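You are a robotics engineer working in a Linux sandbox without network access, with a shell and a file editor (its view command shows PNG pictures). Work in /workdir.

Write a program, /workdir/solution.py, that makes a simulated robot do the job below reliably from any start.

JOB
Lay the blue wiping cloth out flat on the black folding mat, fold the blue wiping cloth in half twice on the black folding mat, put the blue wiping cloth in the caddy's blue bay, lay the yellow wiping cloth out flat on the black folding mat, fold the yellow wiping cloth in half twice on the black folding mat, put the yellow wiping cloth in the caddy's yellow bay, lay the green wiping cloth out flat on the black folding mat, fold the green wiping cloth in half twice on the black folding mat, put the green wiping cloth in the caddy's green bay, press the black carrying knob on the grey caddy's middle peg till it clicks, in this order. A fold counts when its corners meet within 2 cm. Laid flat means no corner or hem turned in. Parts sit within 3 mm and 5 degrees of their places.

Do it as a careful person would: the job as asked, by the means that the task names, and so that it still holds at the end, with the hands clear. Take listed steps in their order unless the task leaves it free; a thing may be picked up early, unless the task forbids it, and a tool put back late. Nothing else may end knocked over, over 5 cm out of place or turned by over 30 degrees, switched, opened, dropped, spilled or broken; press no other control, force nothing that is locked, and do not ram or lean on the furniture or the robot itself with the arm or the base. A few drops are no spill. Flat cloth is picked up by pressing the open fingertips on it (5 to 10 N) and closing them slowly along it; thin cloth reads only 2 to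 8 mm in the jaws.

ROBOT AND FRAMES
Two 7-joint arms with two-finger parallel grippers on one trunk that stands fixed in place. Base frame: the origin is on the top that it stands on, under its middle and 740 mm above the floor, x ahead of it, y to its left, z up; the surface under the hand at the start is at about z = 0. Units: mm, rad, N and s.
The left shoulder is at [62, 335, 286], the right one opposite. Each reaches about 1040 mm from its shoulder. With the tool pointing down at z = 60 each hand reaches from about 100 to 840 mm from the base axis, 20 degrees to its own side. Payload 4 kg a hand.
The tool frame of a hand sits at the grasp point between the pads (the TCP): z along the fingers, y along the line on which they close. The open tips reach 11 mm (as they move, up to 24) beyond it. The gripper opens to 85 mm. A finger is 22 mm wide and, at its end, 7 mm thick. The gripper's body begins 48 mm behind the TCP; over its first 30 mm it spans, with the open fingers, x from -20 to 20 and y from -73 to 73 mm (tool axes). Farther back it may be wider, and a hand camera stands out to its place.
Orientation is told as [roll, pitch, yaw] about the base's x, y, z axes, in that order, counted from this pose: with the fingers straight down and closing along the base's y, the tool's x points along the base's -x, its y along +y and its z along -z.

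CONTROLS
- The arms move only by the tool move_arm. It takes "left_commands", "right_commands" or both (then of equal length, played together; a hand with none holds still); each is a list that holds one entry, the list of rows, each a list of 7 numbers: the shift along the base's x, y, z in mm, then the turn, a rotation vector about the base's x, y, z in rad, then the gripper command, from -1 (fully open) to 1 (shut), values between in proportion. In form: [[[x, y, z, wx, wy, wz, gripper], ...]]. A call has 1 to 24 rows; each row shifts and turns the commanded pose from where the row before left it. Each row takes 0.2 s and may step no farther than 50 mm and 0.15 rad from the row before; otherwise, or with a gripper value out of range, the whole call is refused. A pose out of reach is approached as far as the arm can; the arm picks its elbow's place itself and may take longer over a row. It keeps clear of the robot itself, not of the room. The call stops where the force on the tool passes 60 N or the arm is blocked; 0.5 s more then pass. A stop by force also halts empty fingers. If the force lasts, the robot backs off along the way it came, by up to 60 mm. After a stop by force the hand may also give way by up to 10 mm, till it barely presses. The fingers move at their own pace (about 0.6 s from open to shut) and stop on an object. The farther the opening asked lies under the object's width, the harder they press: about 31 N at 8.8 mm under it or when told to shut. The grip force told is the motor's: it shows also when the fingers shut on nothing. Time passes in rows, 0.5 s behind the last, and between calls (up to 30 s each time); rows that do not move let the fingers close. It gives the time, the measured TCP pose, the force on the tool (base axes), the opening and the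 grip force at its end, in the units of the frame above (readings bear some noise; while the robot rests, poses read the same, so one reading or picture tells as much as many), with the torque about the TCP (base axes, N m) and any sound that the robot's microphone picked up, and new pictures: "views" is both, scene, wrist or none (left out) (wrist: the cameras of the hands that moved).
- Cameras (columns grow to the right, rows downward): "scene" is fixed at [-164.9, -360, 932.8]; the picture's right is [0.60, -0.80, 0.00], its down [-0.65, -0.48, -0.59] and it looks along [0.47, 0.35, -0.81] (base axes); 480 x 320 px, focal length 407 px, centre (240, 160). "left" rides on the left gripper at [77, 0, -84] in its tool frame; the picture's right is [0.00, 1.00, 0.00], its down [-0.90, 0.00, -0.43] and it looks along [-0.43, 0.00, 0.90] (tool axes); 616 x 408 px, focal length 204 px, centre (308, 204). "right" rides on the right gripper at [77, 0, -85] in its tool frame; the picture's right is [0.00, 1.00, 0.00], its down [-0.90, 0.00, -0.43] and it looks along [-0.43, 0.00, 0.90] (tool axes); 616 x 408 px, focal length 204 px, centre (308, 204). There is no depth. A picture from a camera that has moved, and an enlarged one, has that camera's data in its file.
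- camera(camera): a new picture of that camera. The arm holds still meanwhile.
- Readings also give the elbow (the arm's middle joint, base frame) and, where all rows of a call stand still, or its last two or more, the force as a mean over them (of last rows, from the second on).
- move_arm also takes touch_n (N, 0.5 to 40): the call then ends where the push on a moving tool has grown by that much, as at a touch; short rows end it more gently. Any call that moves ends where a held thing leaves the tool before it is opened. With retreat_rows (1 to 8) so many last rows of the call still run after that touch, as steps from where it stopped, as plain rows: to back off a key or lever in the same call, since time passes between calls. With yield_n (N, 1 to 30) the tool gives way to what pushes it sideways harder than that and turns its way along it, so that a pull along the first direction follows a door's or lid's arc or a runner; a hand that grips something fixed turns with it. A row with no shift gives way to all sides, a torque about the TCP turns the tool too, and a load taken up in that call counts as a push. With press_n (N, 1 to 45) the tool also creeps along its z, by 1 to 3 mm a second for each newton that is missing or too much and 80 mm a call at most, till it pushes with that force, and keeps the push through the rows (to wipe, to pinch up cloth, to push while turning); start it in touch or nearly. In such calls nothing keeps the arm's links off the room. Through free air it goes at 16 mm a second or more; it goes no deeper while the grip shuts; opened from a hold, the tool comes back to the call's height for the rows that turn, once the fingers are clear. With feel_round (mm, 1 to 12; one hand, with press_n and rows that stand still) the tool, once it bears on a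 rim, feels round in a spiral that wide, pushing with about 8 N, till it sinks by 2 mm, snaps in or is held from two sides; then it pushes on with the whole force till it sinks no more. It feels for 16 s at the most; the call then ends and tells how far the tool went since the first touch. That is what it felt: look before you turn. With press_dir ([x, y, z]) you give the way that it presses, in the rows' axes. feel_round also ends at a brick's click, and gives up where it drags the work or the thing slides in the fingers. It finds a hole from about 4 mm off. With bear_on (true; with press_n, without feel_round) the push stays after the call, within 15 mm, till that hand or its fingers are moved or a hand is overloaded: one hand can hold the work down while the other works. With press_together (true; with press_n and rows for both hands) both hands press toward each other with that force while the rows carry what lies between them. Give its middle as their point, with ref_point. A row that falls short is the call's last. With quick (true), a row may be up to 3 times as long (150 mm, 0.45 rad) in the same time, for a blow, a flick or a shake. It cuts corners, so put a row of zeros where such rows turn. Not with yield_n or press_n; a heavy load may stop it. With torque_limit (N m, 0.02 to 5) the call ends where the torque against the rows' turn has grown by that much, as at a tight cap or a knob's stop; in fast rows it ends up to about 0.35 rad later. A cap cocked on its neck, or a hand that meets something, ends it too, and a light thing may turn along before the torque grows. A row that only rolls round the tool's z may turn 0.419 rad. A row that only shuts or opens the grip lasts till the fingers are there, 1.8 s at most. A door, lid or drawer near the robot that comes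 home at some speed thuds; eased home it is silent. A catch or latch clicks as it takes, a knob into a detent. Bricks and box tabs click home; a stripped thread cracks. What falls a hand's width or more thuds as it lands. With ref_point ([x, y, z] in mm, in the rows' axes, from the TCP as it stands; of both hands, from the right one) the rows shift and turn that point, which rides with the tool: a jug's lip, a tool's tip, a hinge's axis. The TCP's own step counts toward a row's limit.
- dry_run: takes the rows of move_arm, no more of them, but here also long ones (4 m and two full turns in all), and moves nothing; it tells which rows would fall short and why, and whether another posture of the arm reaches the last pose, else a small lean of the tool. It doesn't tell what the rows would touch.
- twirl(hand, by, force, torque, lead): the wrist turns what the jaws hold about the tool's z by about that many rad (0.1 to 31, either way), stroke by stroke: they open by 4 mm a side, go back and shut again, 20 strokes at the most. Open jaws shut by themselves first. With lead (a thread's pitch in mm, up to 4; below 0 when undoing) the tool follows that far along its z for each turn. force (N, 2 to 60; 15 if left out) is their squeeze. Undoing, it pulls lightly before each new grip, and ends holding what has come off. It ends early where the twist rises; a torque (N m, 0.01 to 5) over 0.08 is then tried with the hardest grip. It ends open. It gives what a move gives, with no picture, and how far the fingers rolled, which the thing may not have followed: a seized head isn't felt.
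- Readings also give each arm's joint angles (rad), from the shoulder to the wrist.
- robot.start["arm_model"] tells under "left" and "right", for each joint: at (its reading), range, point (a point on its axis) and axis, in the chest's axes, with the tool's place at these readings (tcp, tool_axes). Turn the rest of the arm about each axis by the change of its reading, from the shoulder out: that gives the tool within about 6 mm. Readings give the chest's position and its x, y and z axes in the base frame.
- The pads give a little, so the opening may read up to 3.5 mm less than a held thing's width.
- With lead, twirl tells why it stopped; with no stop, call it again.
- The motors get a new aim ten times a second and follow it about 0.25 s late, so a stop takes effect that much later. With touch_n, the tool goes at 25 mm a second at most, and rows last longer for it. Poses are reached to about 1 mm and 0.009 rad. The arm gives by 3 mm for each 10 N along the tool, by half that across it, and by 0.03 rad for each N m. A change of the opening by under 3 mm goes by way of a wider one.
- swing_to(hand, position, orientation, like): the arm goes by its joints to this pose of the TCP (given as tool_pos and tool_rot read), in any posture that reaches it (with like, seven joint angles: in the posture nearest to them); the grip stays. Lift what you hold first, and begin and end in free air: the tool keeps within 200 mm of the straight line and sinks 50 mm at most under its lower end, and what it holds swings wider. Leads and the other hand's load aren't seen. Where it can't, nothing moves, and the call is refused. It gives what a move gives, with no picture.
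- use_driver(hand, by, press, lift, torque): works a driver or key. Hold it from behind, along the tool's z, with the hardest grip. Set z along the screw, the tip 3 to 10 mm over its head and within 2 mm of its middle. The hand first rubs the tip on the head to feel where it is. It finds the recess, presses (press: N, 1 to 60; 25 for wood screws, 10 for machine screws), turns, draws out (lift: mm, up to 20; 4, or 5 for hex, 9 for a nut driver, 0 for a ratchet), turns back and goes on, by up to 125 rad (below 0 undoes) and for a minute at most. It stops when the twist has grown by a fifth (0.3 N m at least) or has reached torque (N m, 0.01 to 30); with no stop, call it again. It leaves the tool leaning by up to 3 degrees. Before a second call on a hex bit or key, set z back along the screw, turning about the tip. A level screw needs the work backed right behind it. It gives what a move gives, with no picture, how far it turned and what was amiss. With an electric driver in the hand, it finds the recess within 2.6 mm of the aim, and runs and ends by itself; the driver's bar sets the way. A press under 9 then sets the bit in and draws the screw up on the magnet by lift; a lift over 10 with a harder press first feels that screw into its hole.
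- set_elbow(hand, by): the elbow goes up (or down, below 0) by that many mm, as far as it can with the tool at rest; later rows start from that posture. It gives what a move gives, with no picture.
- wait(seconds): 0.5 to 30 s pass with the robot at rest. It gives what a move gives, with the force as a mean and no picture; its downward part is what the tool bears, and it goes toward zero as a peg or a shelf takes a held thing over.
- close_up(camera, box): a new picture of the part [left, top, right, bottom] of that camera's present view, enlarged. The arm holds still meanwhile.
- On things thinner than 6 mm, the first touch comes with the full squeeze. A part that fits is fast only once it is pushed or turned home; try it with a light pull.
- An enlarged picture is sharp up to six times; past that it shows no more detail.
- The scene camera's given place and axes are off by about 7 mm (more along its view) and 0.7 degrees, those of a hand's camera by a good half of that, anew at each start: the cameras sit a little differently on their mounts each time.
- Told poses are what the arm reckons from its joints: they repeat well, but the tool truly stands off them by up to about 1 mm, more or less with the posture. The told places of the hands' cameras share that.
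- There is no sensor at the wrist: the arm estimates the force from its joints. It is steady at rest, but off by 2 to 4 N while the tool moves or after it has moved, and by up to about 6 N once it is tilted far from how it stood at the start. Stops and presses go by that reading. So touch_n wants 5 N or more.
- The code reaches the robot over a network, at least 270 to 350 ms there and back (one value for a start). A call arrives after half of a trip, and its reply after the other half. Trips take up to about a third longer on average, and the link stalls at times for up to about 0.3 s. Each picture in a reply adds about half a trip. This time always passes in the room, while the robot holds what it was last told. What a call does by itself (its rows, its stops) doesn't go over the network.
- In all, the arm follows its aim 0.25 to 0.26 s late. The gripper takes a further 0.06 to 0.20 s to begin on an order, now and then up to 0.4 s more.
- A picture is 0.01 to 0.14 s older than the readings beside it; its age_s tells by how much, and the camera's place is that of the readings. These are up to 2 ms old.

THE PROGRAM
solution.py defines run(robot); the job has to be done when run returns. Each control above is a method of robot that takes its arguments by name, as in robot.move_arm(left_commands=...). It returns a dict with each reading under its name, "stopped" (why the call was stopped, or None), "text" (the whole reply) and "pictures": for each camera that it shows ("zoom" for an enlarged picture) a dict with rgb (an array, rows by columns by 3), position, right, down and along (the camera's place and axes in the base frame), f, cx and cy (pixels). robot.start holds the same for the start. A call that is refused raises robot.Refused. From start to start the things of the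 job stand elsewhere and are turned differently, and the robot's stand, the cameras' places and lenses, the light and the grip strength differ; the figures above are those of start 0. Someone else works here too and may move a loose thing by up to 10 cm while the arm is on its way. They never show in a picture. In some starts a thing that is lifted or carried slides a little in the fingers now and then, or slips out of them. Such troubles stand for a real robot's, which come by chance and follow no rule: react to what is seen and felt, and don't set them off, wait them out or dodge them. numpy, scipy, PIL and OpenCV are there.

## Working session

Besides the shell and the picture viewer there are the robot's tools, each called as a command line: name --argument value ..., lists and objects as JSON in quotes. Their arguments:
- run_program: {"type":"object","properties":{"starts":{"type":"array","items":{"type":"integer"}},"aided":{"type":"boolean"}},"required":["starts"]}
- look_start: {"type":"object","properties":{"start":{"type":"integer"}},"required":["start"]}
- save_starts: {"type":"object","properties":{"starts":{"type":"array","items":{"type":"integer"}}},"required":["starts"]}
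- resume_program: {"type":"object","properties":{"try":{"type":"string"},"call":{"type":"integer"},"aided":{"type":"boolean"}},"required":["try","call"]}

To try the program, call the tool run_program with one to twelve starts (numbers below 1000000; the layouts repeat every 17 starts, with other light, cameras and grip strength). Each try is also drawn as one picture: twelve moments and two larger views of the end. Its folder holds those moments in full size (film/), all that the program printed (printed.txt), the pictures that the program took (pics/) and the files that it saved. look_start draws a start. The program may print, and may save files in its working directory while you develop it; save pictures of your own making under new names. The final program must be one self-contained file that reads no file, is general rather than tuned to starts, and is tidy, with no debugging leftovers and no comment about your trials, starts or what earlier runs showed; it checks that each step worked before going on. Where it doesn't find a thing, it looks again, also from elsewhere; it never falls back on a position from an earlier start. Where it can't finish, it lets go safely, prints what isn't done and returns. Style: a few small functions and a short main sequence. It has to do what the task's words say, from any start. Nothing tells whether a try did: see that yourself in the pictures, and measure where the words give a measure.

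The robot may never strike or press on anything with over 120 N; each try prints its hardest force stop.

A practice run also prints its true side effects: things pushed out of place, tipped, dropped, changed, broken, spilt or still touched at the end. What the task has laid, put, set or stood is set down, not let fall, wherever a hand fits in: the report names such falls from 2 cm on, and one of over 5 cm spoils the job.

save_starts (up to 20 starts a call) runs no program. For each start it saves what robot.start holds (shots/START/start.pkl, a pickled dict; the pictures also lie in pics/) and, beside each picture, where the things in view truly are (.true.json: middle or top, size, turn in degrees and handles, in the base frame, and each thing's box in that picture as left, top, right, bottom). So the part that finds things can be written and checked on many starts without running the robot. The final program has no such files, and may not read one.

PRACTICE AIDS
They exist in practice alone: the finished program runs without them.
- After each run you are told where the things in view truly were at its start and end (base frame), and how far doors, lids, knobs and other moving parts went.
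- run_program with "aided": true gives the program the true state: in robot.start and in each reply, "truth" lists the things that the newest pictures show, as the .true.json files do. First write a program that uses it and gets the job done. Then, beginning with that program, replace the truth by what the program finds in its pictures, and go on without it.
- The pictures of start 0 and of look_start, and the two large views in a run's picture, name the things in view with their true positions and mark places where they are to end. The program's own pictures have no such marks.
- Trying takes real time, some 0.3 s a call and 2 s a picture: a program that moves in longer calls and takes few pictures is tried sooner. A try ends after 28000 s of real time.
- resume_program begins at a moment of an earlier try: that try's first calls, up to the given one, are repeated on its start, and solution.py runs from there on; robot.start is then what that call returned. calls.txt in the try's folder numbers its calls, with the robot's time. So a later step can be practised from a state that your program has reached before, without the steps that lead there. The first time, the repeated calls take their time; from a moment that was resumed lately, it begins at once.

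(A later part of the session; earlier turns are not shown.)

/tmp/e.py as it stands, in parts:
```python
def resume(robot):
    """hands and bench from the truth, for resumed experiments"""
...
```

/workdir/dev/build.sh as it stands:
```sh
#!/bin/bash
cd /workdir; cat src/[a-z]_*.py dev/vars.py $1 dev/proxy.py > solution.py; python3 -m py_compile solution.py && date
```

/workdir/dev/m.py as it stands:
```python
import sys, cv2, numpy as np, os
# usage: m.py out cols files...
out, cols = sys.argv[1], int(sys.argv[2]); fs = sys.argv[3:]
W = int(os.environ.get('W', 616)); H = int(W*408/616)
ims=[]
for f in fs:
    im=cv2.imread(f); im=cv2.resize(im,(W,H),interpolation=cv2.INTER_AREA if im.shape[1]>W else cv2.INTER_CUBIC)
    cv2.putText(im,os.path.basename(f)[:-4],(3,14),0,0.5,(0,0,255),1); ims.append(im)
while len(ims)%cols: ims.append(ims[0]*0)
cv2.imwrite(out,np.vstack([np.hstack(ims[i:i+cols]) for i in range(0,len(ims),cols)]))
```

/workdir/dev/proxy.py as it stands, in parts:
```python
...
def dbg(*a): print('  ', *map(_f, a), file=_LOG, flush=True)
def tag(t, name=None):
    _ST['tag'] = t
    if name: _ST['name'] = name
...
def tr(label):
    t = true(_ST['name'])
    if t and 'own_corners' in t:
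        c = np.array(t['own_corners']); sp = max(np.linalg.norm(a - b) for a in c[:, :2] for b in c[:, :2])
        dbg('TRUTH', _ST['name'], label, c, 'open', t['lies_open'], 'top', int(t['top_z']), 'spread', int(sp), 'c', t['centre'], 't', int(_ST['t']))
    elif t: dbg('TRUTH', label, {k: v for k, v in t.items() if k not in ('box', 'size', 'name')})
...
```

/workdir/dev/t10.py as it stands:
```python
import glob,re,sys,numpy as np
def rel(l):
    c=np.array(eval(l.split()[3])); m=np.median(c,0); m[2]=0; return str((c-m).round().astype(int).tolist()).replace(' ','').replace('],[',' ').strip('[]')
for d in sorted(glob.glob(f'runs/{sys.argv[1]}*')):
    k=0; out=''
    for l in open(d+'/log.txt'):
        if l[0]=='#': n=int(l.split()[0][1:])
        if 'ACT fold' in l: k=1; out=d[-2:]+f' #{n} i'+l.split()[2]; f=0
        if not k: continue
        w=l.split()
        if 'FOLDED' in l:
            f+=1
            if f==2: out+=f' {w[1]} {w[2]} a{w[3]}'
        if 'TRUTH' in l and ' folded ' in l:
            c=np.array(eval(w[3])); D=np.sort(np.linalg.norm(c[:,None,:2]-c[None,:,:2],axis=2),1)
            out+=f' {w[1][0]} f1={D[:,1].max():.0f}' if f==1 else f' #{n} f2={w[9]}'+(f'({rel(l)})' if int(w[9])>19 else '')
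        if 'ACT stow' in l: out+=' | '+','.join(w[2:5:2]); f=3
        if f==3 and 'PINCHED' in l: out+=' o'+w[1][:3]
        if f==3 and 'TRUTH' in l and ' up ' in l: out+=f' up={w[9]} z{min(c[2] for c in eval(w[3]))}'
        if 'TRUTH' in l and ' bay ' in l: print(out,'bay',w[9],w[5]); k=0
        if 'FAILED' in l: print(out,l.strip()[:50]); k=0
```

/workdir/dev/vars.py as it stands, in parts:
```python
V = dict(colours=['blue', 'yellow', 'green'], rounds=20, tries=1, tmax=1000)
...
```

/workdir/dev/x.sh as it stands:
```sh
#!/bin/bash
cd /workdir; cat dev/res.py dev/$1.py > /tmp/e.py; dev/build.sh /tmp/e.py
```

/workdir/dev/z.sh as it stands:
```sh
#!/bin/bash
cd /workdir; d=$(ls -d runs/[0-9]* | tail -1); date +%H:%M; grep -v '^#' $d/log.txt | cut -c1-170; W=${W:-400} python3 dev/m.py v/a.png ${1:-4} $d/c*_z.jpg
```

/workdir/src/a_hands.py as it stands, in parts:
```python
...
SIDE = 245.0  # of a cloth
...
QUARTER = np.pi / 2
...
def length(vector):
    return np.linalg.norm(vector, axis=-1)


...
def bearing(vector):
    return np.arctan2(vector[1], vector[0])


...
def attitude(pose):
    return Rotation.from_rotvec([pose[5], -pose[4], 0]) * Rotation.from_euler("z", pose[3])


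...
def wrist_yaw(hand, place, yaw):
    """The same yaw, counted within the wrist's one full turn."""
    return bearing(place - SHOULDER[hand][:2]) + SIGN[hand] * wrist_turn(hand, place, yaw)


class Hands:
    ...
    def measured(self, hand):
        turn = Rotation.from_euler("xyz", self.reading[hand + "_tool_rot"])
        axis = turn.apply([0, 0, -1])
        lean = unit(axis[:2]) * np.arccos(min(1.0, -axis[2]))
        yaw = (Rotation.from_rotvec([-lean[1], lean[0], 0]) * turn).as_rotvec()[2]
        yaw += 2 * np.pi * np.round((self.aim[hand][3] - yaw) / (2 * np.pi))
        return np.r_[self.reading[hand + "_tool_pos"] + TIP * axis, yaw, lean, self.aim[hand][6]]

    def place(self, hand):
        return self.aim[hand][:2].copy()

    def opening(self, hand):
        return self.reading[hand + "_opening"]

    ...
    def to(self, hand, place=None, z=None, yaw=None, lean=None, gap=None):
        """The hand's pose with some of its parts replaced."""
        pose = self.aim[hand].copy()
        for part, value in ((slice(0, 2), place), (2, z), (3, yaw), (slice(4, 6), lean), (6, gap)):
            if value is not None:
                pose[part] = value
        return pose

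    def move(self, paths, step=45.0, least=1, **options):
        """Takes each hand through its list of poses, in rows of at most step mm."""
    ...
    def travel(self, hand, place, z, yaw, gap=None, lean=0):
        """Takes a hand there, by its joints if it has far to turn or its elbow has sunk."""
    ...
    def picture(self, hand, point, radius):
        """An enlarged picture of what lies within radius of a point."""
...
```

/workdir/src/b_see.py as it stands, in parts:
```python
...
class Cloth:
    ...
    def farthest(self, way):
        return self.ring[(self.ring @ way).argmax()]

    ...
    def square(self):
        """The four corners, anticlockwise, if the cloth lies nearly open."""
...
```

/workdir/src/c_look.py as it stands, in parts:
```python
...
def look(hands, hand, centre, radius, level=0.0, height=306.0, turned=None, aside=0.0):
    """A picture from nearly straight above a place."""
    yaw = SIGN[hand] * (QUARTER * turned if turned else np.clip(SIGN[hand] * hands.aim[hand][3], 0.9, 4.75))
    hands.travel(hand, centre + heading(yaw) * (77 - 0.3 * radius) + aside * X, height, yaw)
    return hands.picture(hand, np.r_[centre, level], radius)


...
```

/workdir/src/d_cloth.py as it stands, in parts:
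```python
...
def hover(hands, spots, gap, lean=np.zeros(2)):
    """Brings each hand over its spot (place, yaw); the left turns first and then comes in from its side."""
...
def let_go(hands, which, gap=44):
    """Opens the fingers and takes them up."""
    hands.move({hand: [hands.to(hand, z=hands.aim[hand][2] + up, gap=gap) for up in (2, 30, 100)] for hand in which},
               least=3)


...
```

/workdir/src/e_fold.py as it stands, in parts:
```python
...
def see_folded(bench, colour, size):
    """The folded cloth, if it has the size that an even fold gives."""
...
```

resume_program --try "059_start23" --call 70 --aided true

```text
start 23: the program ran to its end; ended at 278 s after 36 calls; force stops 0; side effects: none; picture: runs/060_start23/film.png
truly, at the start (base frame, mm): blue wiping cloth middle [374.0, -57.0, 20.0], its own corners [[415.0, 31.0, 3.0], [406.0, -72.0, 3.0], [375.0, -175.0, 3.0], [318.0, -11.0, 22.0]], 32% lying open; black folding mat top [360.0, -95.0, 2.0], turned -90.0 degrees; caddy's blue bay top [278.0, 165.0, 4.0], turned -90.0 degrees; yellow wiping cloth middle [275.0, -389.0, 15.0], its own corners [[225.0, -398.0, 25.0], [237.0, -458.0, 1.0], [407.0, -368.0, 4.0], [226.0, -275.0, 5.0]], 43% lying open; caddy's yellow bay top [278.0, 330.0, 4.0], turned -90.0 degrees; green wiping cloth middle [492.0, -421.0, 14.0], its own corners [[391.0, -338.0, 1.0], [535.0, -395.0, 1.0], [592.0, -435.0, 1.0], [520.0, -530.0, 7.0]], 40% lying open; caddy's green bay top [443.0, 165.0, 4.0], turned -90.0 degrees; black carrying knob middle [474.0, 357.0, 29.0], turned -14.0 degrees; grey caddy middle [360.0, 248.0, 27.0], turned -90.0 degrees; glove box middle [670.0, 140.0, 30.0], turned -93.0 degrees; swab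 box middle [670.0, -70.0, 23.0], turned -91.0 degrees; hand paste tin middle [670.0, -260.0, 30.0], turned -90.0 degrees; hairnet box middle [670.0, -460.0, 35.0], turned -87.0 degrees
truly, at the end (base frame, mm): blue wiping cloth middle [353.0, -27.0, 8.0], its own corners [[302.0, 31.0, 3.0], [304.0, 15.0, 11.0], [297.0, 43.0, 8.0], [291.0, 24.0, 3.0]], 27% lying open; black folding mat top [360.0, -95.0, 2.0], turned -90.0 degrees; caddy's blue bay top [278.0, 165.0, 4.0], turned -90.0 degrees; yellow wiping cloth middle [275.0, -389.0, 15.0], its own corners [[225.0, -398.0, 25.0], [237.0, -458.0, 1.0], [407.0, -368.0, 4.0], [226.0, -275.0, 5.0]], 43% lying open; caddy's yellow bay top [278.0, 330.0, 4.0], turned -90.0 degrees; green wiping cloth middle [492.0, -421.0, 14.0], its own corners [[391.0, -338.0, 1.0], [535.0, -395.0, 1.0], [592.0, -435.0, 1.0], [520.0, -530.0, 7.0]], 40% lying open; caddy's green bay top [443.0, 165.0, 4.0], turned -90.0 degrees; black carrying knob middle [474.0, 357.0, 29.0], turned -14.0 degrees; grey caddy middle [360.0, 248.0, 27.0], turned -90.0 degrees; glove box middle [670.0, 140.0, 30.0], turned -93.0 degrees; swab box middle [670.0, -70.0, 23.0], turned -91.0 degrees
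```

```bash
cd /workdir; dev/z.sh 4
```

```text
23:37
   FOLDED [126,251] 0.97 0.02 [357,-92]
   TRUTH blue folded [[303,34,3],[304,-209,3],[298,-212,3],[298,33,3]] open 0.51 top 18 spread 246 c [357,-88,5] t 216
   [421,-215] [300,-215] [296,31]
   1.90
   TRUTH blue before [[302,31,3],[306,-212,3],[305,-217,3],[297,29,3]] open 0.46 top 75 spread 248 c [356,-90,12] t 243
   [-0.7,-0.8,0.6] 59.90 1.90
   TRUTH blue in [[302,31,3],[314,-206,3],[306,-211,3],[297,29,3]] open 0.45 top 75 spread 242 c [356,-89,13] t 245
   [-1,-1.8,-0.1] 59.90 1.90
   TRUTH blue slid [[302,31,3],[306,-198,3],[300,-208,17],[297,29,3]] open 0.46 top 75 spread 239 c [355,-89,13] t 247
   [-0.1,0,-0.6] 59.90 1.90
   TRUTH blue shut [[302,30,3],[305,-197,4],[304,-218,23],[294,25,3]] open 0.48 top 30 spread 248 c [357,-92,7] t 251
   [-1.8,1.1,5.1] 1.60 1.90
   TRUTH blue free [[302,30,3],[305,-198,4],[303,-219,23],[293,24,3]] open 0.49 top 29 spread 249 c [357,-93,6] t 259
   [-0.5,1.5,4.6] 1.60 30.50
   TRUTH blue 0.1 [[302,30,3],[308,-182,42],[309,-201,62],[293,24,4]] open 0.46 top 73 spread 231 c [355,-89,14] t 261
   TRUTH blue 0.35 [[302,30,3],[304,-127,79],[308,-144,101],[293,24,4]] open 0.37 top 110 spread 174 c [354,-75,25] t 264
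   TRUTH blue 0.6 [[302,30,3],[302,-75,74],[305,-86,101],[293,24,4]] open 0.32 top 105 spread 116 c [353,-60,26] t 266
   TRUTH blue 0.85 [[302,30,3],[301,-24,52],[301,-21,82],[293,24,4]] open 0.27 top 82 spread 54 c [352,-39,20] t 269
   TEXT right hand out of reach, approached as far as the arm can: row 4 (row 4: the arm would meet the other arm; short by 14.0 mm and 0.07 rad)
   TRUTH blue 1 [[302,31,3],[310,-8,27],[297,14,49],[292,25,3]] open 0.25 top 49 spread 39 c [351,-28,12] t 271
   TEXT right hand out of reach, approached as far as the arm can: row 3 (row 3: the arm would meet the other arm; short by 4.0 mm and 0.017 rad)
   TRUTH blue done [[302,31,3],[304,15,15],[296,34,30],[291,25,3]] open 0.26 top 48 spread 20 c [352,-28,10] t 275
```

View /workdir/v/a.png

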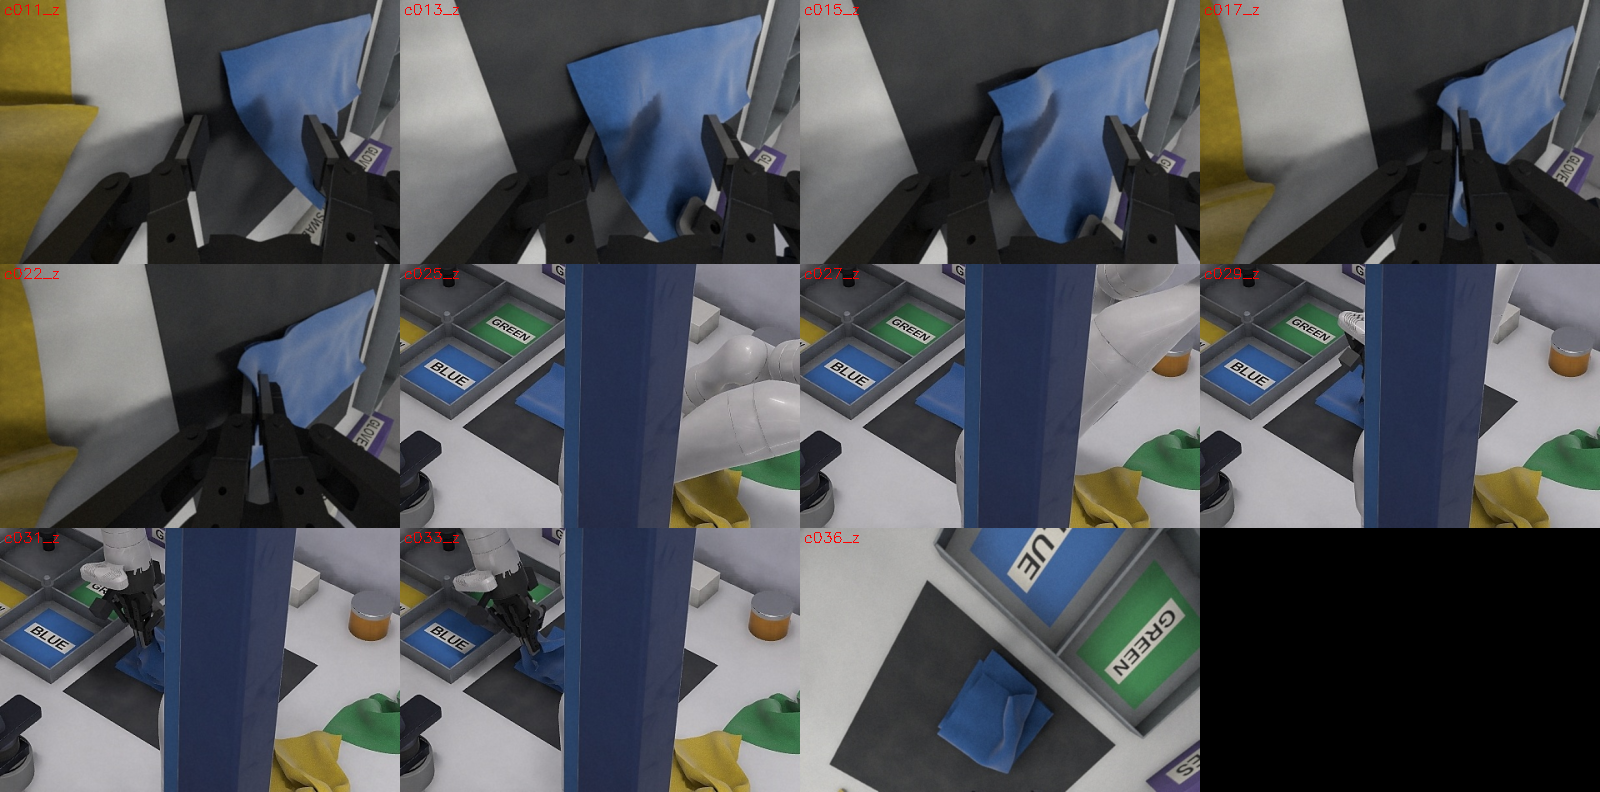

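```bash
cd /workdir; grep -v '^#' runs/057*/log.txt | cut -c1-170; W=400 python3 dev/m.py v/a.png 4 runs/057*/c*_z.jpg
```

```text
   FOLDED [252,127] 0.96 0.03 [366,-88]
   TRUTH blue folded [[244,-148,3],[491,-142,3],[488,-144,5],[245,-151,3]] open 0.50 top 14 spread 247 c [367,-90,4] t 229
   [489,-23] [489,-143]
   2.00
   TRUTH blue 0,-30,60 [[248,-142,3],[493,-144,3],[492,-146,3],[249,-145,3]] open 0.45 top 64 spread 245 c [371,-92,11] t 257
   [476,-61] 2.00
   TRUTH blue 0,-45,80 [[254,-132,3],[498,-150,3],[497,-155,3],[254,-135,3]] open 0.42 top 86 spread 244 c [379,-95,18] t 260
   [477,-76] 2.00
   TRUTH blue -15,-70,105 [[255,-130,3],[494,-134,3],[496,-159,15],[255,-133,3]] open 0.36 top 113 spread 242 c [377,-102,27] t 263
   [463,-102] 2.00
   TRUTH blue -30,-90,125 [[257,-126,3],[480,-130,14],[488,-143,22],[257,-130,3]] open 0.31 top 133 spread 231 c [376,-109,35] t 265
   [448,-122] 2.00
   TRUTH blue -60,-120,120 [[257,-126,3],[474,-143,21],[479,-193,34],[257,-129,3]] open 0.29 top 130 spread 231 c [370,-117,31] t 268
   [419,-153] 2.00
   TRUTH blue -90,-130,100 [[257,-126,3],[460,-141,19],[457,-211,22],[257,-129,3]] open 0.32 top 111 spread 217 c [364,-119,24] t 270
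   [389,-164] 2.00
```

View /workdir/v/a.png

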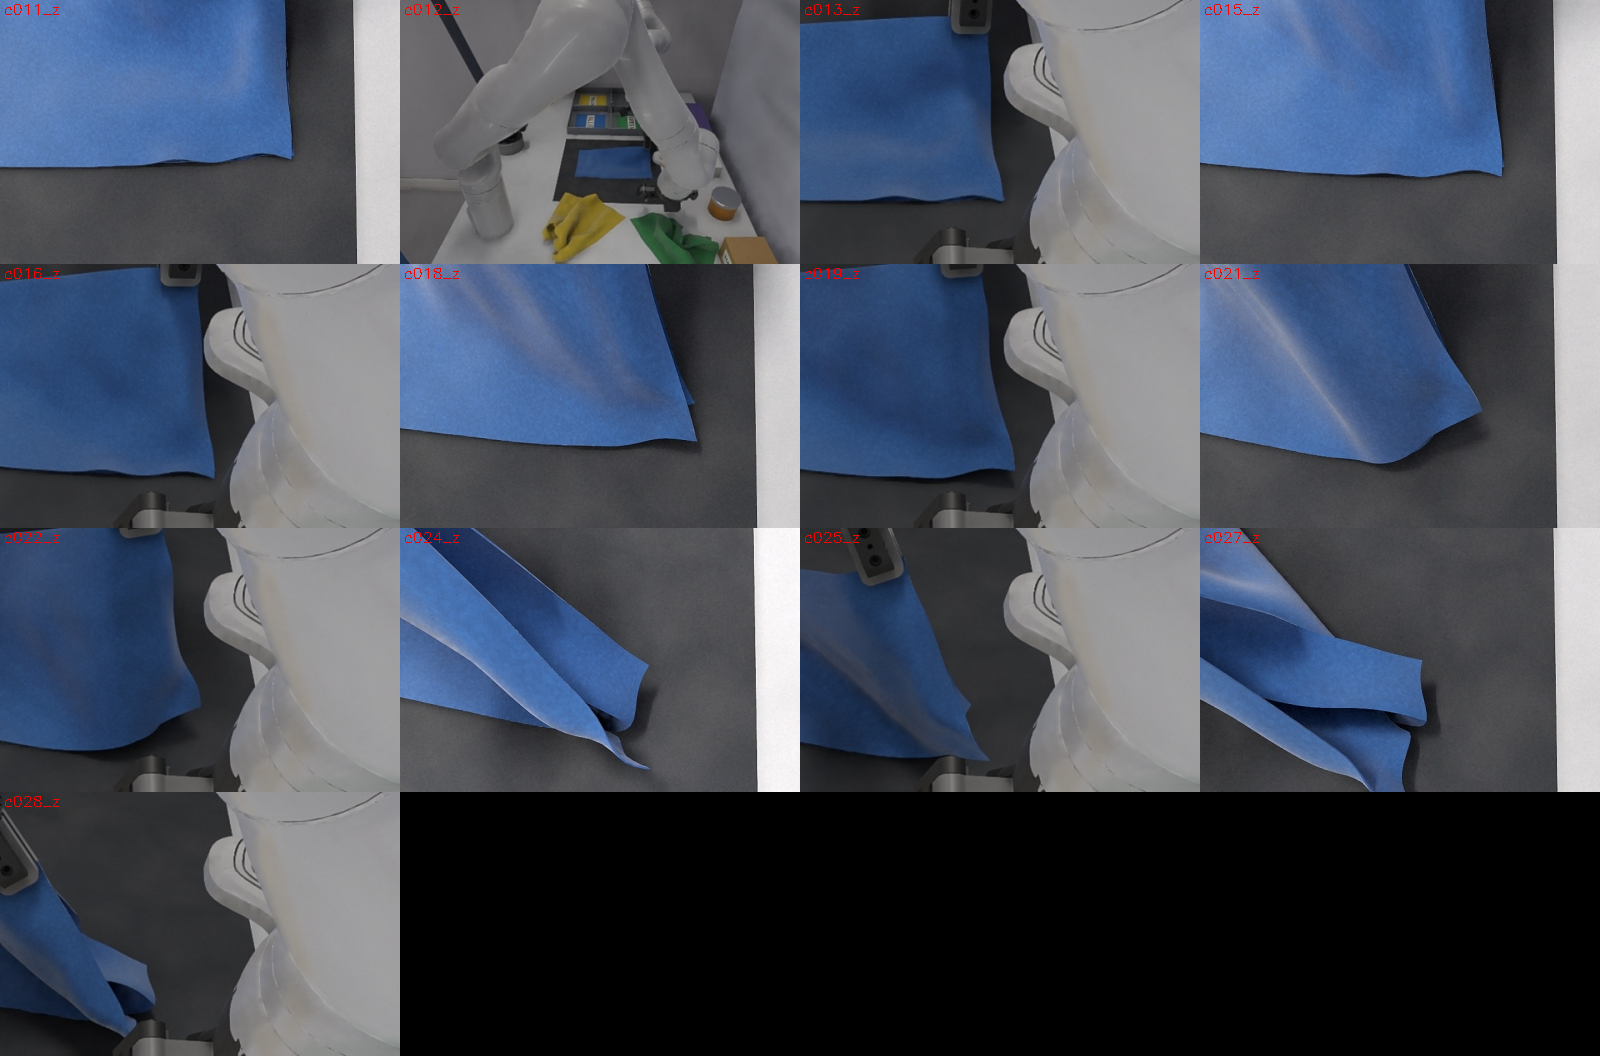

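```bash
cd /workdir; python3 dev/t10.py 050 | cut -c1-200; cat dev/e51.py
```

```text
t0 #80 i25 b f1=8 [129,130] 0.95 a0.02 #109 f2=22(4,0,3 16,-6,3 -6,0,10 -4,2,3) | 14 o2.9 bay 186 0.34
t1 #64 i25 b f1=4 [136,131] 0.92 a0.01 #93 f2=29(-16,10,3 6,-1,4 12,-2,4 -6,1,3) | 14 o10. bay 124 0.33
11 #89 i25 b f1=8 [126,142] 0.84 a0.23 #118 f2=35(20,-18,3 -12,-2,6 -10,2,3 10,4,3) FAILED a fold of the blue cloth is uneven
11 #185 i25 y f1=14 [126,143] 0.86 a-0.02 #214 f2=55(-7,8,6 44,-14,4 5,-8,3 -5,12,3) FAILED a fold of the yellow cloth is uneven
12 #76 i25 b f1=9 [143,128] 0.86 a-0.08 #105 f2=50(-28,22,3 2,-1,3 14,-6,3 -2,1,3) FAILED a fold of the blue cloth is uneven
12 #161 i25 y f1=7 [139,130] 0.92 a0.09 #190 f2=31(4,-4,8 20,-4,4 -4,4,8 -6,14,19) | 14 o8.4 bay 24 0.27
12 #251 i25 g f1=16 [127,128] 0.93 a0.10 #280 f2=64(-13,52,3 24,-1,4 0,-1,3 0,1,3) | 14 o7.3 bay 53 0.27
13 #82 i25 b f1=13 [133,132] 0.95 a0.00 #110 f2=24(-14,4,5 2,0,3 8,-6,3 -2,0,3) | 14 o3.2 bay 13 0.27
13 #160 i25 y f1=7 [125,135] 0.87 a0.17 #189 f2=65(-10,-4,4 50,26,3 10,-12,3 -12,4,5) FAILED a fold of the yellow cloth is uneven
13 #258 i25 g f1=10 [129,128] 0.95 a0.02 #287 f2=20(-1,-7,13 1,5,7 -1,6,3 16,-5,3) | 14 o2.1 bay 130 0.34
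15 #115 i25 b f1=11 [128,131] 0.93 a-0.05 #144 f2=33(12,-8,5 6,16,3 -20,4,3 -6,-4,6) | 14 o11. bay 26 0.28
15 #192 i25 y f1=7 [128,133] 0.93 a0.04 #221 f2=19 | 14 o2.0 bay 37 0.29
15 #288 i25 g f1=8 [129,131] 0.88 a-0.14 #317 f2=22(-10,2,6 4,0,3 10,-9,3 -4,0,6) FAILED a fold of the green cloth is uneven
t2 #108 i25 b f1=17 [152,147] 0.79 a0.02 #137 f2=51(6,-26,14 -24,16,3 -6,22,3 16,-16,15) FAILED a fold of the blue cloth is uneven
t3 #121 i25 b f1=9 [121,132] 0.88 a0.21 #150 f2=37(-6,-16,5 -7,20,3 6,14,3 8,-14,7) FAILED a fold of the blue cloth is uneven
t3 #186 i25 y f1=12 [136,130] 0.94 a0.08 #214 f2=28(17,-2,3 -3,18,3 -10,2,3 3,-2,9) | 14 o3.6 bay 11 0.27
t3 #303 i25 g f1=28 FAILED a fold of the green cloth is uneven
t5 #88 i25 b f1=11 [129,137] 0.87 a0.11 #117 f2=28(0,4,21 0,4,19 -4,-4,3 24,-6,4) FAILED a fold of the blue cloth is uneven
t5 #186 i25 y f1=9 [129,127] 0.95 a-0.04 #215 f2=22(0,-2,10 18,0,3 -4,10,11 0,0,8) | 14 o2.4 bay 5 0.26
t5 #303 i25 g f1=6 [131,132] 0.92 a0.00 #332 f2=24(-15,8,6 6,-2,3 6,-4,3 -6,2,11) | 14 o10. bay 38 0.28
t7 #63 i25 b f1=6 [126,138] 0.90 a-0.05 #92 f2=41(0,6,3 32,12,3 0,-14,3 -2,-6,3) | 14 o2.9 bay 132 0.30
t7 #156 i25 y f1=5 [133,139] 0.89 a0.07 #185 f2=32(0,0,13 31,-10,8 0,0,6 0,1,10) | 14 o4.0 bay 17 0.26
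t9 #74 i25 b f1=13 [147,152] 0.78 a0.01 #103 f2=65(-32,32,13 12,-10,6 12,-16,3 -12,10,3) FAILED a fold of the blue cloth is uneven
t9 #163 i25 y f1=10 [131,143] 0.89 a-0.02 #192 f2=34(-1,2,9 22,-13,3 1,-2,3 -4,9,9) FAILED a fold of the yellow cloth is uneven
t9 #245 i25 g f1=8 [147,130] 0.86 a0.04 #274 f2=46(-28,22,11 4,-2,3 6,-8,3 -4,2,10) FAILED a fold of the green cloth is uneven
def run(robot):
    g,b=resume(robot)
    strip=b.see_cloth('blue',radius=160).box; tr('s')
    c=own(); along,side=strip.axes
    mid=c.mean(0)
    dbg(strip.centre,mid,strip.size)
    hover(g,{'right':(mid+16*side,bearing(side))},72)
    def pic(t): tag(t); g.picture('right',g.measured('right')[:3],55); tag('')
    g.move({'right':[g.to('right',z=10)]}); pic('a')
    knead(g,['right'],[30]); pic('b')
    g.move({'right':[g.to('right',gap=x) for x in (23,16,9,0,0,0,0)]},press_n=7); pic('c'); tr('p')
    for z in (30,60,100):
        g.move({'right':[g.to('right',z=z)]},step=10); pic('d'); tr('u'); dbg(g.opening('right'))
```

```bash
cd /workdir; cat > dev/e61.py <<'EOF'
V['cal']=dict(right=[4.3,2.2,-1.1],left=[3.4,3.7,.4])
def jaw(g,h,point,z,lean,gap,yaw=None):
    """pose with the lower finger's inner tip edge at point,z"""
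    pose=g.to(h,point,z,yaw,lean,gap)
    tips=attitude(pose).apply([[0,s*gap/2,13.5*(gap/85)**2.7] for s in (1,-1)])
    pose[:3]-=tips[tips[:,2].argmin()]
    return pose
def run(robot):
    g,b=resume(robot); R='right'; L='left'
    def pic(t): tag('z'); g.picture(R,g.measured(R)[:3],60); tag(''); tr(t); dbg(g.reading['right_contact_force'],g.opening(R),g.opening(L))
    st=see_folded(b,'blue',(SIDE/2,SIDE+4)); sd,al=st.box.axes
    A=st.farthest(sd-al); C=st.farthest(-sd-al); D=st.farthest(al-sd); dbg(A,C,D)
    p=A+22*al
    hover(g,{L:(p,bearing(-al))},40,-0.5*sd)
    g.move({L:[jaw(g,L,p+12*sd,35,-.5*sd,44),jaw(g,L,p+12*sd,7,-.5*sd,44),jaw(g,L,p-2*sd,7,-.5*sd,24),jaw(g,L,p-10*sd,7,-.5*sd,0),jaw(g,L,p-10*sd,7,-.5*sd,0)]},least=3); dbg(g.opening(L))
    tag('z'); g.picture(L,g.measured(L)[:3],40); tag('')
    g.move({L:[g.to(L,p-25*sd+8*al,66,lean=-0.6*sd-0.25*al)]},step=15)
    q=C+68*sd; T=0.75; yaw=wrist_yaw(R,q,bearing(sd))
    g.travel(R,q-80*al,70,yaw,60,lean=T*al)
    g.move({R:[jaw(g,R,q-20*al,11,T*al,60,yaw+.35)]},step=20); pic('before')
    g.move({R:[jaw(g,R,q+20*al,11,T*al,60)]},step=8); pic('in')
    q=C+35*sd
    g.move({R:[jaw(g,R,q+20*al,11,T*al,60,yaw)]},step=8); pic('slid')
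    g.move({R:[jaw(g,R,q+20*al,11,T*al,x) for x in (45,30,15,0,0)],L:[g.to(L,p-x*sd+4*al,z) for x,z in ((20,50),(16,40),(12,30),(10,20),(10,15))]},least=2); pic('shut')
    let_go(g,[L],30); g.move({L:[g.to(L,p+60*sd+100*al,160,lean=0)]}); g.travel(L,np.array([560,280.]),200,-.5); pic('free')
    s=g.place(R); e=D+35*sd-17*al
    for f,z,t in ((0.1,55,.75),(0.35,85,.5),(0.6,80,.2),(0.85,55,-.2),(1,14,-.5)):
        g.move({R:[g.to(R,s+f*(e-s),z,lean=t*al)]},step=15)
        if f>.5: pic(str(f))
    g.move({R:[g.to(R,gap=20),g.to(R,e+25*al,25,gap=20),g.to(R,e+40*al,100,gap=20)]},least=3); tr('done')
    tag('z'); look(g,R,e-50*al,100,height=220); tag(''); tr('done')
EOF
dev/x.sh e61
```

```text
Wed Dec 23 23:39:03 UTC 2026
```

resume_program --try "059_start23" --call 70 --aided true

```text
start 23: the program ran to its end; ended at 274 s after 33 calls; force stops 0; side effects: none; picture: runs/061_start23/film.png
truly, at the start (base frame, mm): blue wiping cloth middle [374.0, -57.0, 20.0], its own corners [[415.0, 31.0, 3.0], [406.0, -72.0, 3.0], [375.0, -175.0, 3.0], [318.0, -11.0, 22.0]], 32% lying open; black folding mat top [360.0, -95.0, 2.0], turned -90.0 degrees; caddy's blue bay top [278.0, 165.0, 4.0], turned -90.0 degrees; yellow wiping cloth middle [275.0, -389.0, 15.0], its own corners [[225.0, -398.0, 25.0], [237.0, -458.0, 1.0], [407.0, -368.0, 4.0], [226.0, -275.0, 5.0]], 43% lying open; caddy's yellow bay top [278.0, 330.0, 4.0], turned -90.0 degrees; green wiping cloth middle [492.0, -421.0, 14.0], its own corners [[391.0, -338.0, 1.0], [535.0, -395.0, 1.0], [592.0, -435.0, 1.0], [520.0, -530.0, 7.0]], 40% lying open; caddy's green bay top [443.0, 165.0, 4.0], turned -90.0 degrees; black carrying knob middle [474.0, 357.0, 29.0],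 turned -14.0 degrees; grey caddy middle [360.0, 248.0, 27.0], turned -90.0 degrees; glove box middle [670.0, 140.0, 30.0], turned -93.0 degrees; swab box middle [670.0, -70.0, 23.0], turned -91.0 degrees; hand paste tin middle [670.0, -260.0, 30.0], turned -90.0 degrees; hairnet box middle [670.0, -460.0, 35.0], turned -87.0 degrees
truly, at the end (base frame, mm): blue wiping cloth middle [360.0, -21.0, 6.0], its own corners [[302.0, 27.0, 3.0], [303.0, 39.0, 9.0], [303.0, 45.0, 9.0], [300.0, 29.0, 4.0]], 27% lying open; black folding mat top [360.0, -95.0, 2.0], turned -90.0 degrees; caddy's blue bay top [278.0, 165.0, 4.0], turned -90.0 degrees; yellow wiping cloth middle [275.0, -389.0, 15.0], its own corners [[225.0, -398.0, 25.0], [237.0, -458.0, 1.0], [407.0, -368.0, 4.0], [226.0, -275.0, 5.0]], 43% lying open; caddy's yellow bay top [278.0, 330.0, 4.0], turned -90.0 degrees; green wiping cloth middle [492.0, -421.0, 14.0], its own corners [[391.0, -338.0, 1.0], [535.0, -395.0, 1.0], [592.0, -435.0, 1.0], [520.0, -530.0, 7.0]], 40% lying open; caddy's green bay top [443.0, 165.0, 4.0], turned -90.0 degrees; black carrying knob middle [474.0, 357.0, 29.0], turned -14.0 degrees; glove box middle [670.0, 140.0, 30.0], turned -93.0 degrees; grey caddy middle [360.0, 248.0, 27.0], turned -90.0 degrees; swab box middle [670.0, -70.0, 23.0], turned -91.0 degrees; hand paste tin middle [670.0, -260.0, 30.0], turned -90.0 degrees
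```

```bash
cd /workdir; dev/z.sh 4
```

```text
23:41
   FOLDED [126,251] 0.97 0.02 [357,-92]
   TRUTH blue folded [[303,34,3],[304,-209,3],[298,-212,3],[298,33,3]] open 0.51 top 18 spread 246 c [357,-88,5] t 216
   [421,-215] [300,-215] [297,32]
   TEXT left hand out of reach, approached as far as the arm can: row 6 (row 6: joint 4, 6 at its end (1 is at the shoulder); short by 9.0 mm and 0.017 rad)
   1.90
   TRUTH blue before [[302,26,3],[316,-218,3],[313,-221,3],[298,24,3]] open 0.45 top 75 spread 247 c [360,-93,12] t 240
   [-0.3,-0.8,-0.1] 59.70 1.60
   TRUTH blue in [[302,26,3],[318,-218,3],[312,-221,3],[298,24,3]] open 0.45 top 75 spread 247 c [360,-93,12] t 242
   [-0.4,-1.9,-0.1] 59.70 1.60
   TRUTH blue slid [[302,26,3],[307,-211,17],[304,-214,18],[298,24,3]] open 0.45 top 75 spread 240 c [359,-92,13] t 244
   [-1.3,-0.1,-0.5] 59.70 1.60
   TRUTH blue shut [[302,26,3],[311,-208,25],[308,-211,30],[298,25,3]] open 0.49 top 30 spread 237 c [361,-93,6] t 248
   [-0.6,0.5,-0.1] 1.90 1.60
   TRUTH blue free [[302,26,3],[311,-208,25],[308,-211,30],[298,25,3]] open 0.50 top 30 spread 237 c [361,-94,6] t 256
   [-1,-0.5,1.2] 1.90 30.00
   TRUTH blue 0.6 [[302,26,3],[308,-72,99],[305,-72,104],[298,25,3]] open 0.30 top 104 spread 98 c [358,-58,26] t 262
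   [-0.9,-0.7,1.4] 1.90 30.00
   TRUTH blue 0.85 [[302,27,3],[308,-12,75],[305,-10,79],[301,27,3]] open 0.26 top 79 spread 39 c [360,-34,18] t 264
   [-2.2,-1.1,1.9] 1.90 30.00
   TRUTH blue 1 [[303,27,3],[307,25,33],[304,28,35],[301,29,3]] open 0.25 top 35 spread 7 c [360,-21,8] t 266
   [-1.6,-1,3.2] 1.90 30.00
   TRUTH blue done [[302,27,3],[303,39,9],[303,45,9],[300,29,4]] open 0.27 top 21 spread 18 c [360,-21,6] t 269
   TRUTH blue done [[302,27,3],[303,39,9],[303,45,9],[300,29,4]] open 0.27 top 21 spread 18 c [360,-21,6] t 272
```

View /workdir/v/a.png

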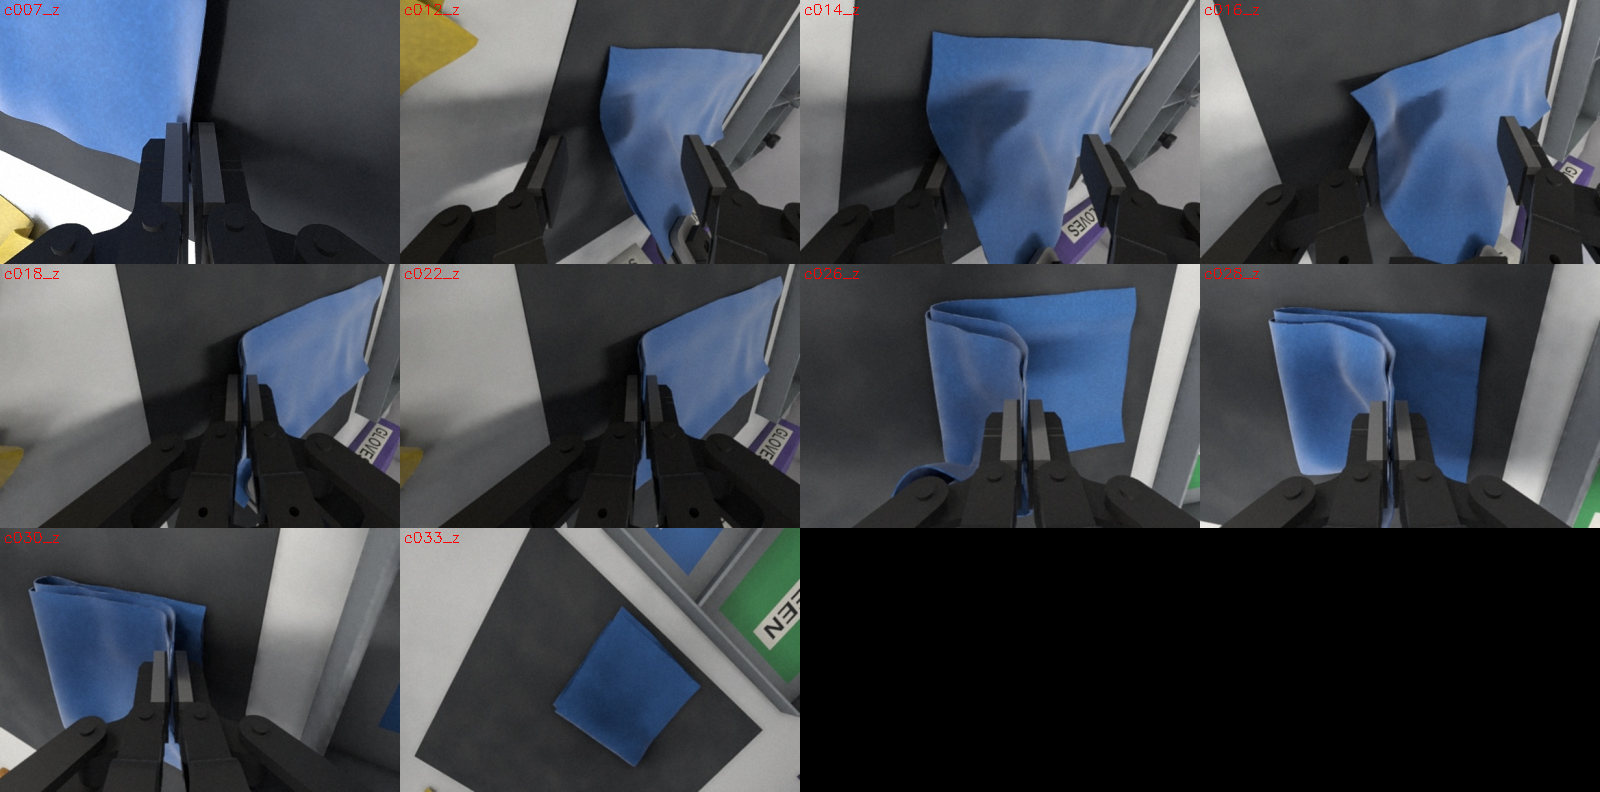

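```bash
cd /workdir
tail -3 runs/061_start23/calls.txt; sed -n 1,203p src/b_see.py
```

```text
101 269.8 s move_arm
102 272.8 s swing_to
103 273.2 s close_up


# ---------------------------------------------------------------- seeing

class Plan:
    """A picture redrawn on a level plane, one pixel to the millimetre."""

    def __init__(self, picture, centre, half=260, z=4.0):
        self.picture, self.origin = picture, centre - half
        x, y = np.meshgrid(*(start + np.arange(2 * half) for start in self.origin))
        self.points = np.dstack([x, y])
        rays = np.dstack([x, y, np.full_like(x, z)]) - picture["position"]
        slopes = rays @ np.c_[picture["right"], picture["down"]] / np.maximum(rays @ picture["along"], 1)[..., None]
        pixels = (picture["f"] * slopes + (picture["cx"] - 0.5, picture["cy"] - 0.5)).astype(np.float32)
        above_fingers = slopes[..., 1] < 0.16
        self.seen = ((pixels >= 0) & (pixels <= picture["rgb"].shape[1::-1])).all(2) & above_fingers
        rgb = cv2.remap(np.float32(picture["rgb"]), pixels, None, cv2.INTER_LINEAR, borderMode=cv2.BORDER_REPLICATE)
        rgb = cv2.GaussianBlur(rgb, (0, 0), 0.6)
        greys = rgb[self.seen & (np.ptp(rgb, axis=2) < 0.3 * rgb.max(2))]
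        cast = np.median(greys / greys.mean(1, keepdims=True), axis=0) if len(greys) else 1.0
        self.rgb = np.float32(rgb / cast)
        self.hue, self.saturation, self.value = cv2.split(cv2.cvtColor(self.rgb, cv2.COLOR_RGB2HSV))

    def coloured(self, colour):
        low, high = HUES[colour]
        vivid = (self.saturation > 0.28) & (self.saturation * self.value > 14)
        return self.seen & vivid & (self.hue > low) & (self.hue < high)

    def outlines(self, mask, least):
        """The outlines of the patches of at least that area, largest first, anticlockwise in 1 mm steps."""
        mask = cv2.morphologyEx(np.uint8(mask), cv2.MORPH_CLOSE, np.ones((3, 3), np.uint8))
        mask = cv2.morphologyEx(mask, cv2.MORPH_OPEN, np.ones((3, 3), np.uint8))
        found = cv2.findContours(mask, cv2.RETR_EXTERNAL, cv2.CHAIN_APPROX_NONE)[0]
        rings = []
        for contour in sorted(found, key=cv2.contourArea, reverse=True):
            if cv2.contourArea(contour) > least:
                ring = gaussian_filter1d(contour[::-1, 0] + self.origin, 1.0, axis=0, mode="wrap")
                along = np.cumsum(length(ring - np.roll(ring, 1, 0)))
                rings.append(np.column_stack([np.interp(np.arange(along[-1]), along, part, period=along[-1])
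                                              for part in ring.T]))
        return rings


class Box:
    """The smallest rectangle round some points; its first axis is the one nearest to x."""

    def __init__(self, points):
        angle = np.radians((cv2.minAreaRect(np.float32(points))[2] + 45) % 90 - 45)
        self.angle, self.axes = angle, np.array([heading(angle), across(heading(angle))])
        local = points @ self.axes.T
        self.centre, self.size = (local.min(0) + local.max(0)) / 2 @ self.axes, np.ptp(local, axis=0)
        self.filled = area(points) / self.size.prod()

    def holds(self, points, margin=0.0):
        return (abs((points - self.centre) @ self.axes.T) < self.size / 2 + margin).all(-1)


def area(ring):
    return cv2.contourArea(np.float32(ring))


def find_mat(picture, centre):
    plan = Plan(picture, centre, z=2)
    dark = plan.seen & (plan.value < 0.55 * np.percentile(plan.value[plan.seen], 75)) & (plan.saturation < 0.3)
    dark = cv2.morphologyEx(np.uint8(dark), cv2.MORPH_OPEN, np.ones((9, 9), np.uint8))
    for ring in plan.outlines(dark, 25000):
        box = Box(cv2.convexHull(np.float32(ring))[:, 0])
        if SIDE + 20 < box.size.min() and box.size.max() < 420 and box.filled > 0.9:
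            return box
    return None


def find_label(plan, colour):
    """The coloured square on the floor of a bay."""
    for ring in plan.outlines(plan.coloured(colour), 5000):
        box = Box(cv2.convexHull(np.float32(ring))[:, 0])
        if 100 < box.size.min() and box.size.max() < 125 and box.filled > 0.9:
            return box
    return None


def find_disc(plan, radius, darker, allowed):
    """The middle of the best round edge; of a dark thing, only the side away from the camera shows."""
    light = cv2.GaussianBlur(np.log(plan.rgb.mean(2) + 10), (0, 0), 0.7)
    slope = np.dstack(np.gradient(light if darker else -light)[::-1])
    away = plan.points - plan.picture["position"][:2]
    total, count = 0.0, 0.0
    for way in map(heading, np.linspace(0, 2 * np.pi, 24, endpoint=False)):
        edge = (slope @ way) ** 3 / (length(slope) ** 3 + 0.012 ** 3) * plan.seen
        shows = (away @ way > -0.4 * length(away)) | (not darker)
        total += shows * cv2.warpAffine(edge, np.c_[np.eye(2), -radius * way], edge.shape)
        count += shows
    score = cv2.GaussianBlur(total / count, (0, 0), 0.8) * allowed
    dbg('disc', score.max())  #D
    if score.max() < 0.4:
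        return None
    best = plan.points[np.unravel_index(score.argmax(), score.shape)]
    near = length(plan.points - best) < 3
    return np.average(plan.points[near], axis=0, weights=np.maximum(score[near], 0) ** 4)


def find_knob(picture, centre, half):
    plan = Plan(picture, centre, half, z=51)
    small, large = (cv2.getStructuringElement(cv2.MORPH_ELLIPSE, (size, size)) for size in (23, 71))
    value = cv2.GaussianBlur(plan.value, (0, 0), 1.5)
    spot = cv2.morphologyEx(value, cv2.MORPH_CLOSE, large) / (cv2.dilate(value, small) + 1) * plan.seen
    spot *= cv2.blur(plan.saturation, (15, 15)) < 0.35
    dbg('spot', spot.max())  #D
    return find_disc(plan, 17.7, True, spot > max(1.2, spot.max() ** 0.6))


def find_peg(picture, centre, half):
    return find_disc(Plan(picture, centre, half, z=WALL), 11.6, False, True)


def fit_line(points):
    middle = points.mean(0)
    way = np.linalg.svd(points - middle, full_matrices=False)[2][0]
    way *= np.sign(way @ (points[-1] - points[0]))
    return middle, way, abs(cross(points - middle, way)).max()


def meeting_point(ring, index, offsets):
    """Where the outline's stretches on both sides of a point would meet, their directions, and how bent they are."""
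    (p, u, bent_p), (q, v, bent_q) = (fit_line(ring.take(index + side * offsets, 0, mode="wrap")) for side in (1, -1))
    return p + u * cross(q - p, v) / max(cross(u, v), 0.1), u, v, max(bent_p, bent_q)


class Corner:
    """A bend in a cloth's outline, and how much it looks like one of the cloth's own corners."""

    def __init__(self, cloth, index, turns):
        ring = cloth.ring
        meeting, u, v, bent = meeting_point(ring, index, np.arange(3, 21))
        blunt, angle = length(ring - meeting).min(), np.degrees(np.arccos(np.clip(u @ v, -1, 1)))
        self.index, self.point = index, meeting if blunt < 4 else ring[index]
        runs = [9 + np.argmax(np.r_[abs(turns.take(index + side * np.arange(9, 240), mode="wrap")) > 0.42, True])
                for side in (1, -1)]
        doubt = (min(abs(angle - 87) / 14, 2.0 if angle < 87 else 5.0) + max(blunt - 2, 0) / 3 + bent
                 + 8 * cloth.roughness(ring[index], 42) + 40 / (min(runs) + 20))
        self.trust = 1 / (1 + np.exp(doubt - 3))
        ideal, u, v, _ = meeting_point(ring, index, np.arange(45, 100))
        self.inward, near = unit(u + v), ring.take(index + np.arange(-60, 61), 0, mode="wrap")
        depths = (near - ideal) @ self.inward
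        self.missing = depths.min()
        self.sharp = 68 < angle < 112 and blunt < 4 and self.missing < 11
        front = near[depths < self.missing + 7].mean(0)
        self.front = self.point if self.sharp else front - ((front - ideal) @ self.inward - self.missing) * self.inward
        self.ideal = self.point if self.sharp else ideal
        self.feat = [angle, blunt, self.missing, length(ideal - self.point)]  #D


class Cloth:
    """A cloth as seen from above."""

    def __init__(self, plan, ring):
        self.ring, self.box, self.spread = ring, Box(ring), area(ring) / SIDE ** 2
        mask = cv2.fillPoly(np.zeros(plan.seen.shape, np.uint8), [np.int32(np.round(ring - plan.origin))], 1)
        self.centre = plan.points[mask > 0].mean(0)
        self.whole = plan.seen[cv2.dilate(mask, np.ones((5, 5))) > 0].all()
        weight, inner = np.float32(cv2.erode(mask, np.ones((3, 3)))), cv2.erode(mask, np.ones((7, 7))) > 0
        fine, coarse = (cv2.GaussianBlur(np.log(plan.rgb + 15) * weight[..., None], (0, 0), blur)[inner]
                        / cv2.GaussianBlur(weight, (0, 0), blur)[inner][:, None] for blur in (1.2, 4))
        self.creases = np.c_[plan.points[inner], abs(fine - coarse).max(1)]
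        before, after = ring - np.roll(ring, 8, 0), np.roll(ring, -8, 0) - ring
        turns = np.arctan2(cross(before, after), (before * after).sum(1))
        self.corners = [Corner(self, i, turns) for i in np.flatnonzero(turns > 0.5)
                        if turns[i] >= turns.take(range(i - 9, i + 10), mode="wrap").max()]

    def farthest(self, way):
        return self.ring[(self.ring @ way).argmax()]

    def roughness(self, place, radius):
        near = self.creases[length(self.creases[:, :2] - place) < radius, 2]
        return np.percentile(np.r_[near, 1.0], 95)

    def shows_flap(self, corner):
        return self.roughness(corner.front, max(corner.missing, 14) + 8) > 0.065

    def dent(self, corners):
        """The deepest dent in the hems between these corners, as (depth, point, inward)."""
        dents = []
        for first, last in zip(corners, corners[1:] + corners[:1]):
            hem = np.roll(self.ring, -first.index, 0)[4:(last.index - first.index) % len(self.ring) - 3]
            inward = across(unit(last.point - first.point))
            for reach in (18, 30):
                depths = (hem[reach:-reach] - (hem[:-2 * reach] + hem[2 * reach:]) / 2) @ inward
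                dents.append((depths.max(), hem[reach + depths.argmax()], inward))
        return max(dents, key=lambda dent: dent[0])

    def square(self):
        """The four corners, anticlockwise, if the cloth lies nearly open."""
        if self.spread < 0.72 or len(self.corners) < 4:
            return None
        best = max(itertools.combinations(self.corners, 4), key=lambda four: area([one.point for one in four]))
        points = np.array([corner.point for corner in best])
        sides = length(points - np.roll(points, 1, 0))
        return list(best) if 180 < sides.min() and sides.max() < 256 and area(points) > 0.85 * area(self.ring) else None

    def grip(self, index):
        """Where to pinch the edge at this point of the outline, and which way the edge runs there."""
        middle, way, _ = fit_line(self.ring.take(range(index - 11, index + 12), 0, mode="wrap"))
        return middle + 18 * across(way), way
```

```bash
cd /workdir; cat >> dev/res.py <<'EOF'
def jaw(g,h,point,z,lean,gap,yaw=None):
    pose=g.to(h,point,z,yaw,lean,gap)
    tips=attitude(pose).apply([[0,s*gap/2,13.5*(gap/85)**2.7] for s in (1,-1)])
    pose[:3]-=tips[tips[:,2].argmin()]
    return pose
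EOF
cat > dev/e62.py <<'EOF'
V['cal']=dict(right=[4.3,2.2,-1.1],left=[3.4,3.7,.4])
def run(robot):
    g,b=resume(robot); R='right'; L='left'
    def pic(t,p): tag('z'); g.picture(R,np.r_[p,45],85); tag(''); tr(t); dbg(g.reading['left_contact_force'],g.opening(L))
    st=see_folded(b,'blue',(SIDE/2,SIDE/2)); sd,al=st.box.axes
    p=(st.farthest(sd-al)+st.farthest(-sd-al))/2; p=st.ring[length(st.ring-p).argmin()]
    hover(g,{L:(p,bearing(sd))},44,0.5*al)
    g.move({L:[jaw(g,L,p+a*al,z,.5*al,gap) for a,z,gap in ((-12,35,50),(-12,7,50),(4,7,28),(12,7,0),(12,7,0))]},least=3); dbg(g.opening(L))
    tag('z'); g.picture(L,g.measured(L)[:3],70); tag(''); tr('grip')
    g.move({L:[g.to(L,p+30*al,60),g.to(L,p+70*al,120),g.to(L,p+90*al,165)]},step=15)
    tag('z'); g.picture(L,g.measured(L)[:3],70); tag(''); tr('hang')
    c=np.array([278,165.]); w=X
    g.move({L:[g.to(L,c-115*w,165,g.aim[L][3]+QUARTER,-.5*w)]},step=20)
    g.travel(R,np.array([330,-30.]),90,0,85,lean=.35*Y); pic('over',c-50*w)
    for a,z,t in ((-110,120,.5),(-50,105,.5),(0,70,.5),(25,35,.4),(46,11,.25)):
        g.move({L:[g.to(L,c+a*w,z,lean=-t*w)]},step=12); pic(str(a),c-20*w)
    let_go(g,[L],20); pic('done',c)
    g.travel(R,np.array([400,-300.]),200,0); tag('z'); look(g,L,c,100,height=220); tag(''); tr('done')
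EOF
dev/x.sh e62
```

```text
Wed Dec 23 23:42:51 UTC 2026
```

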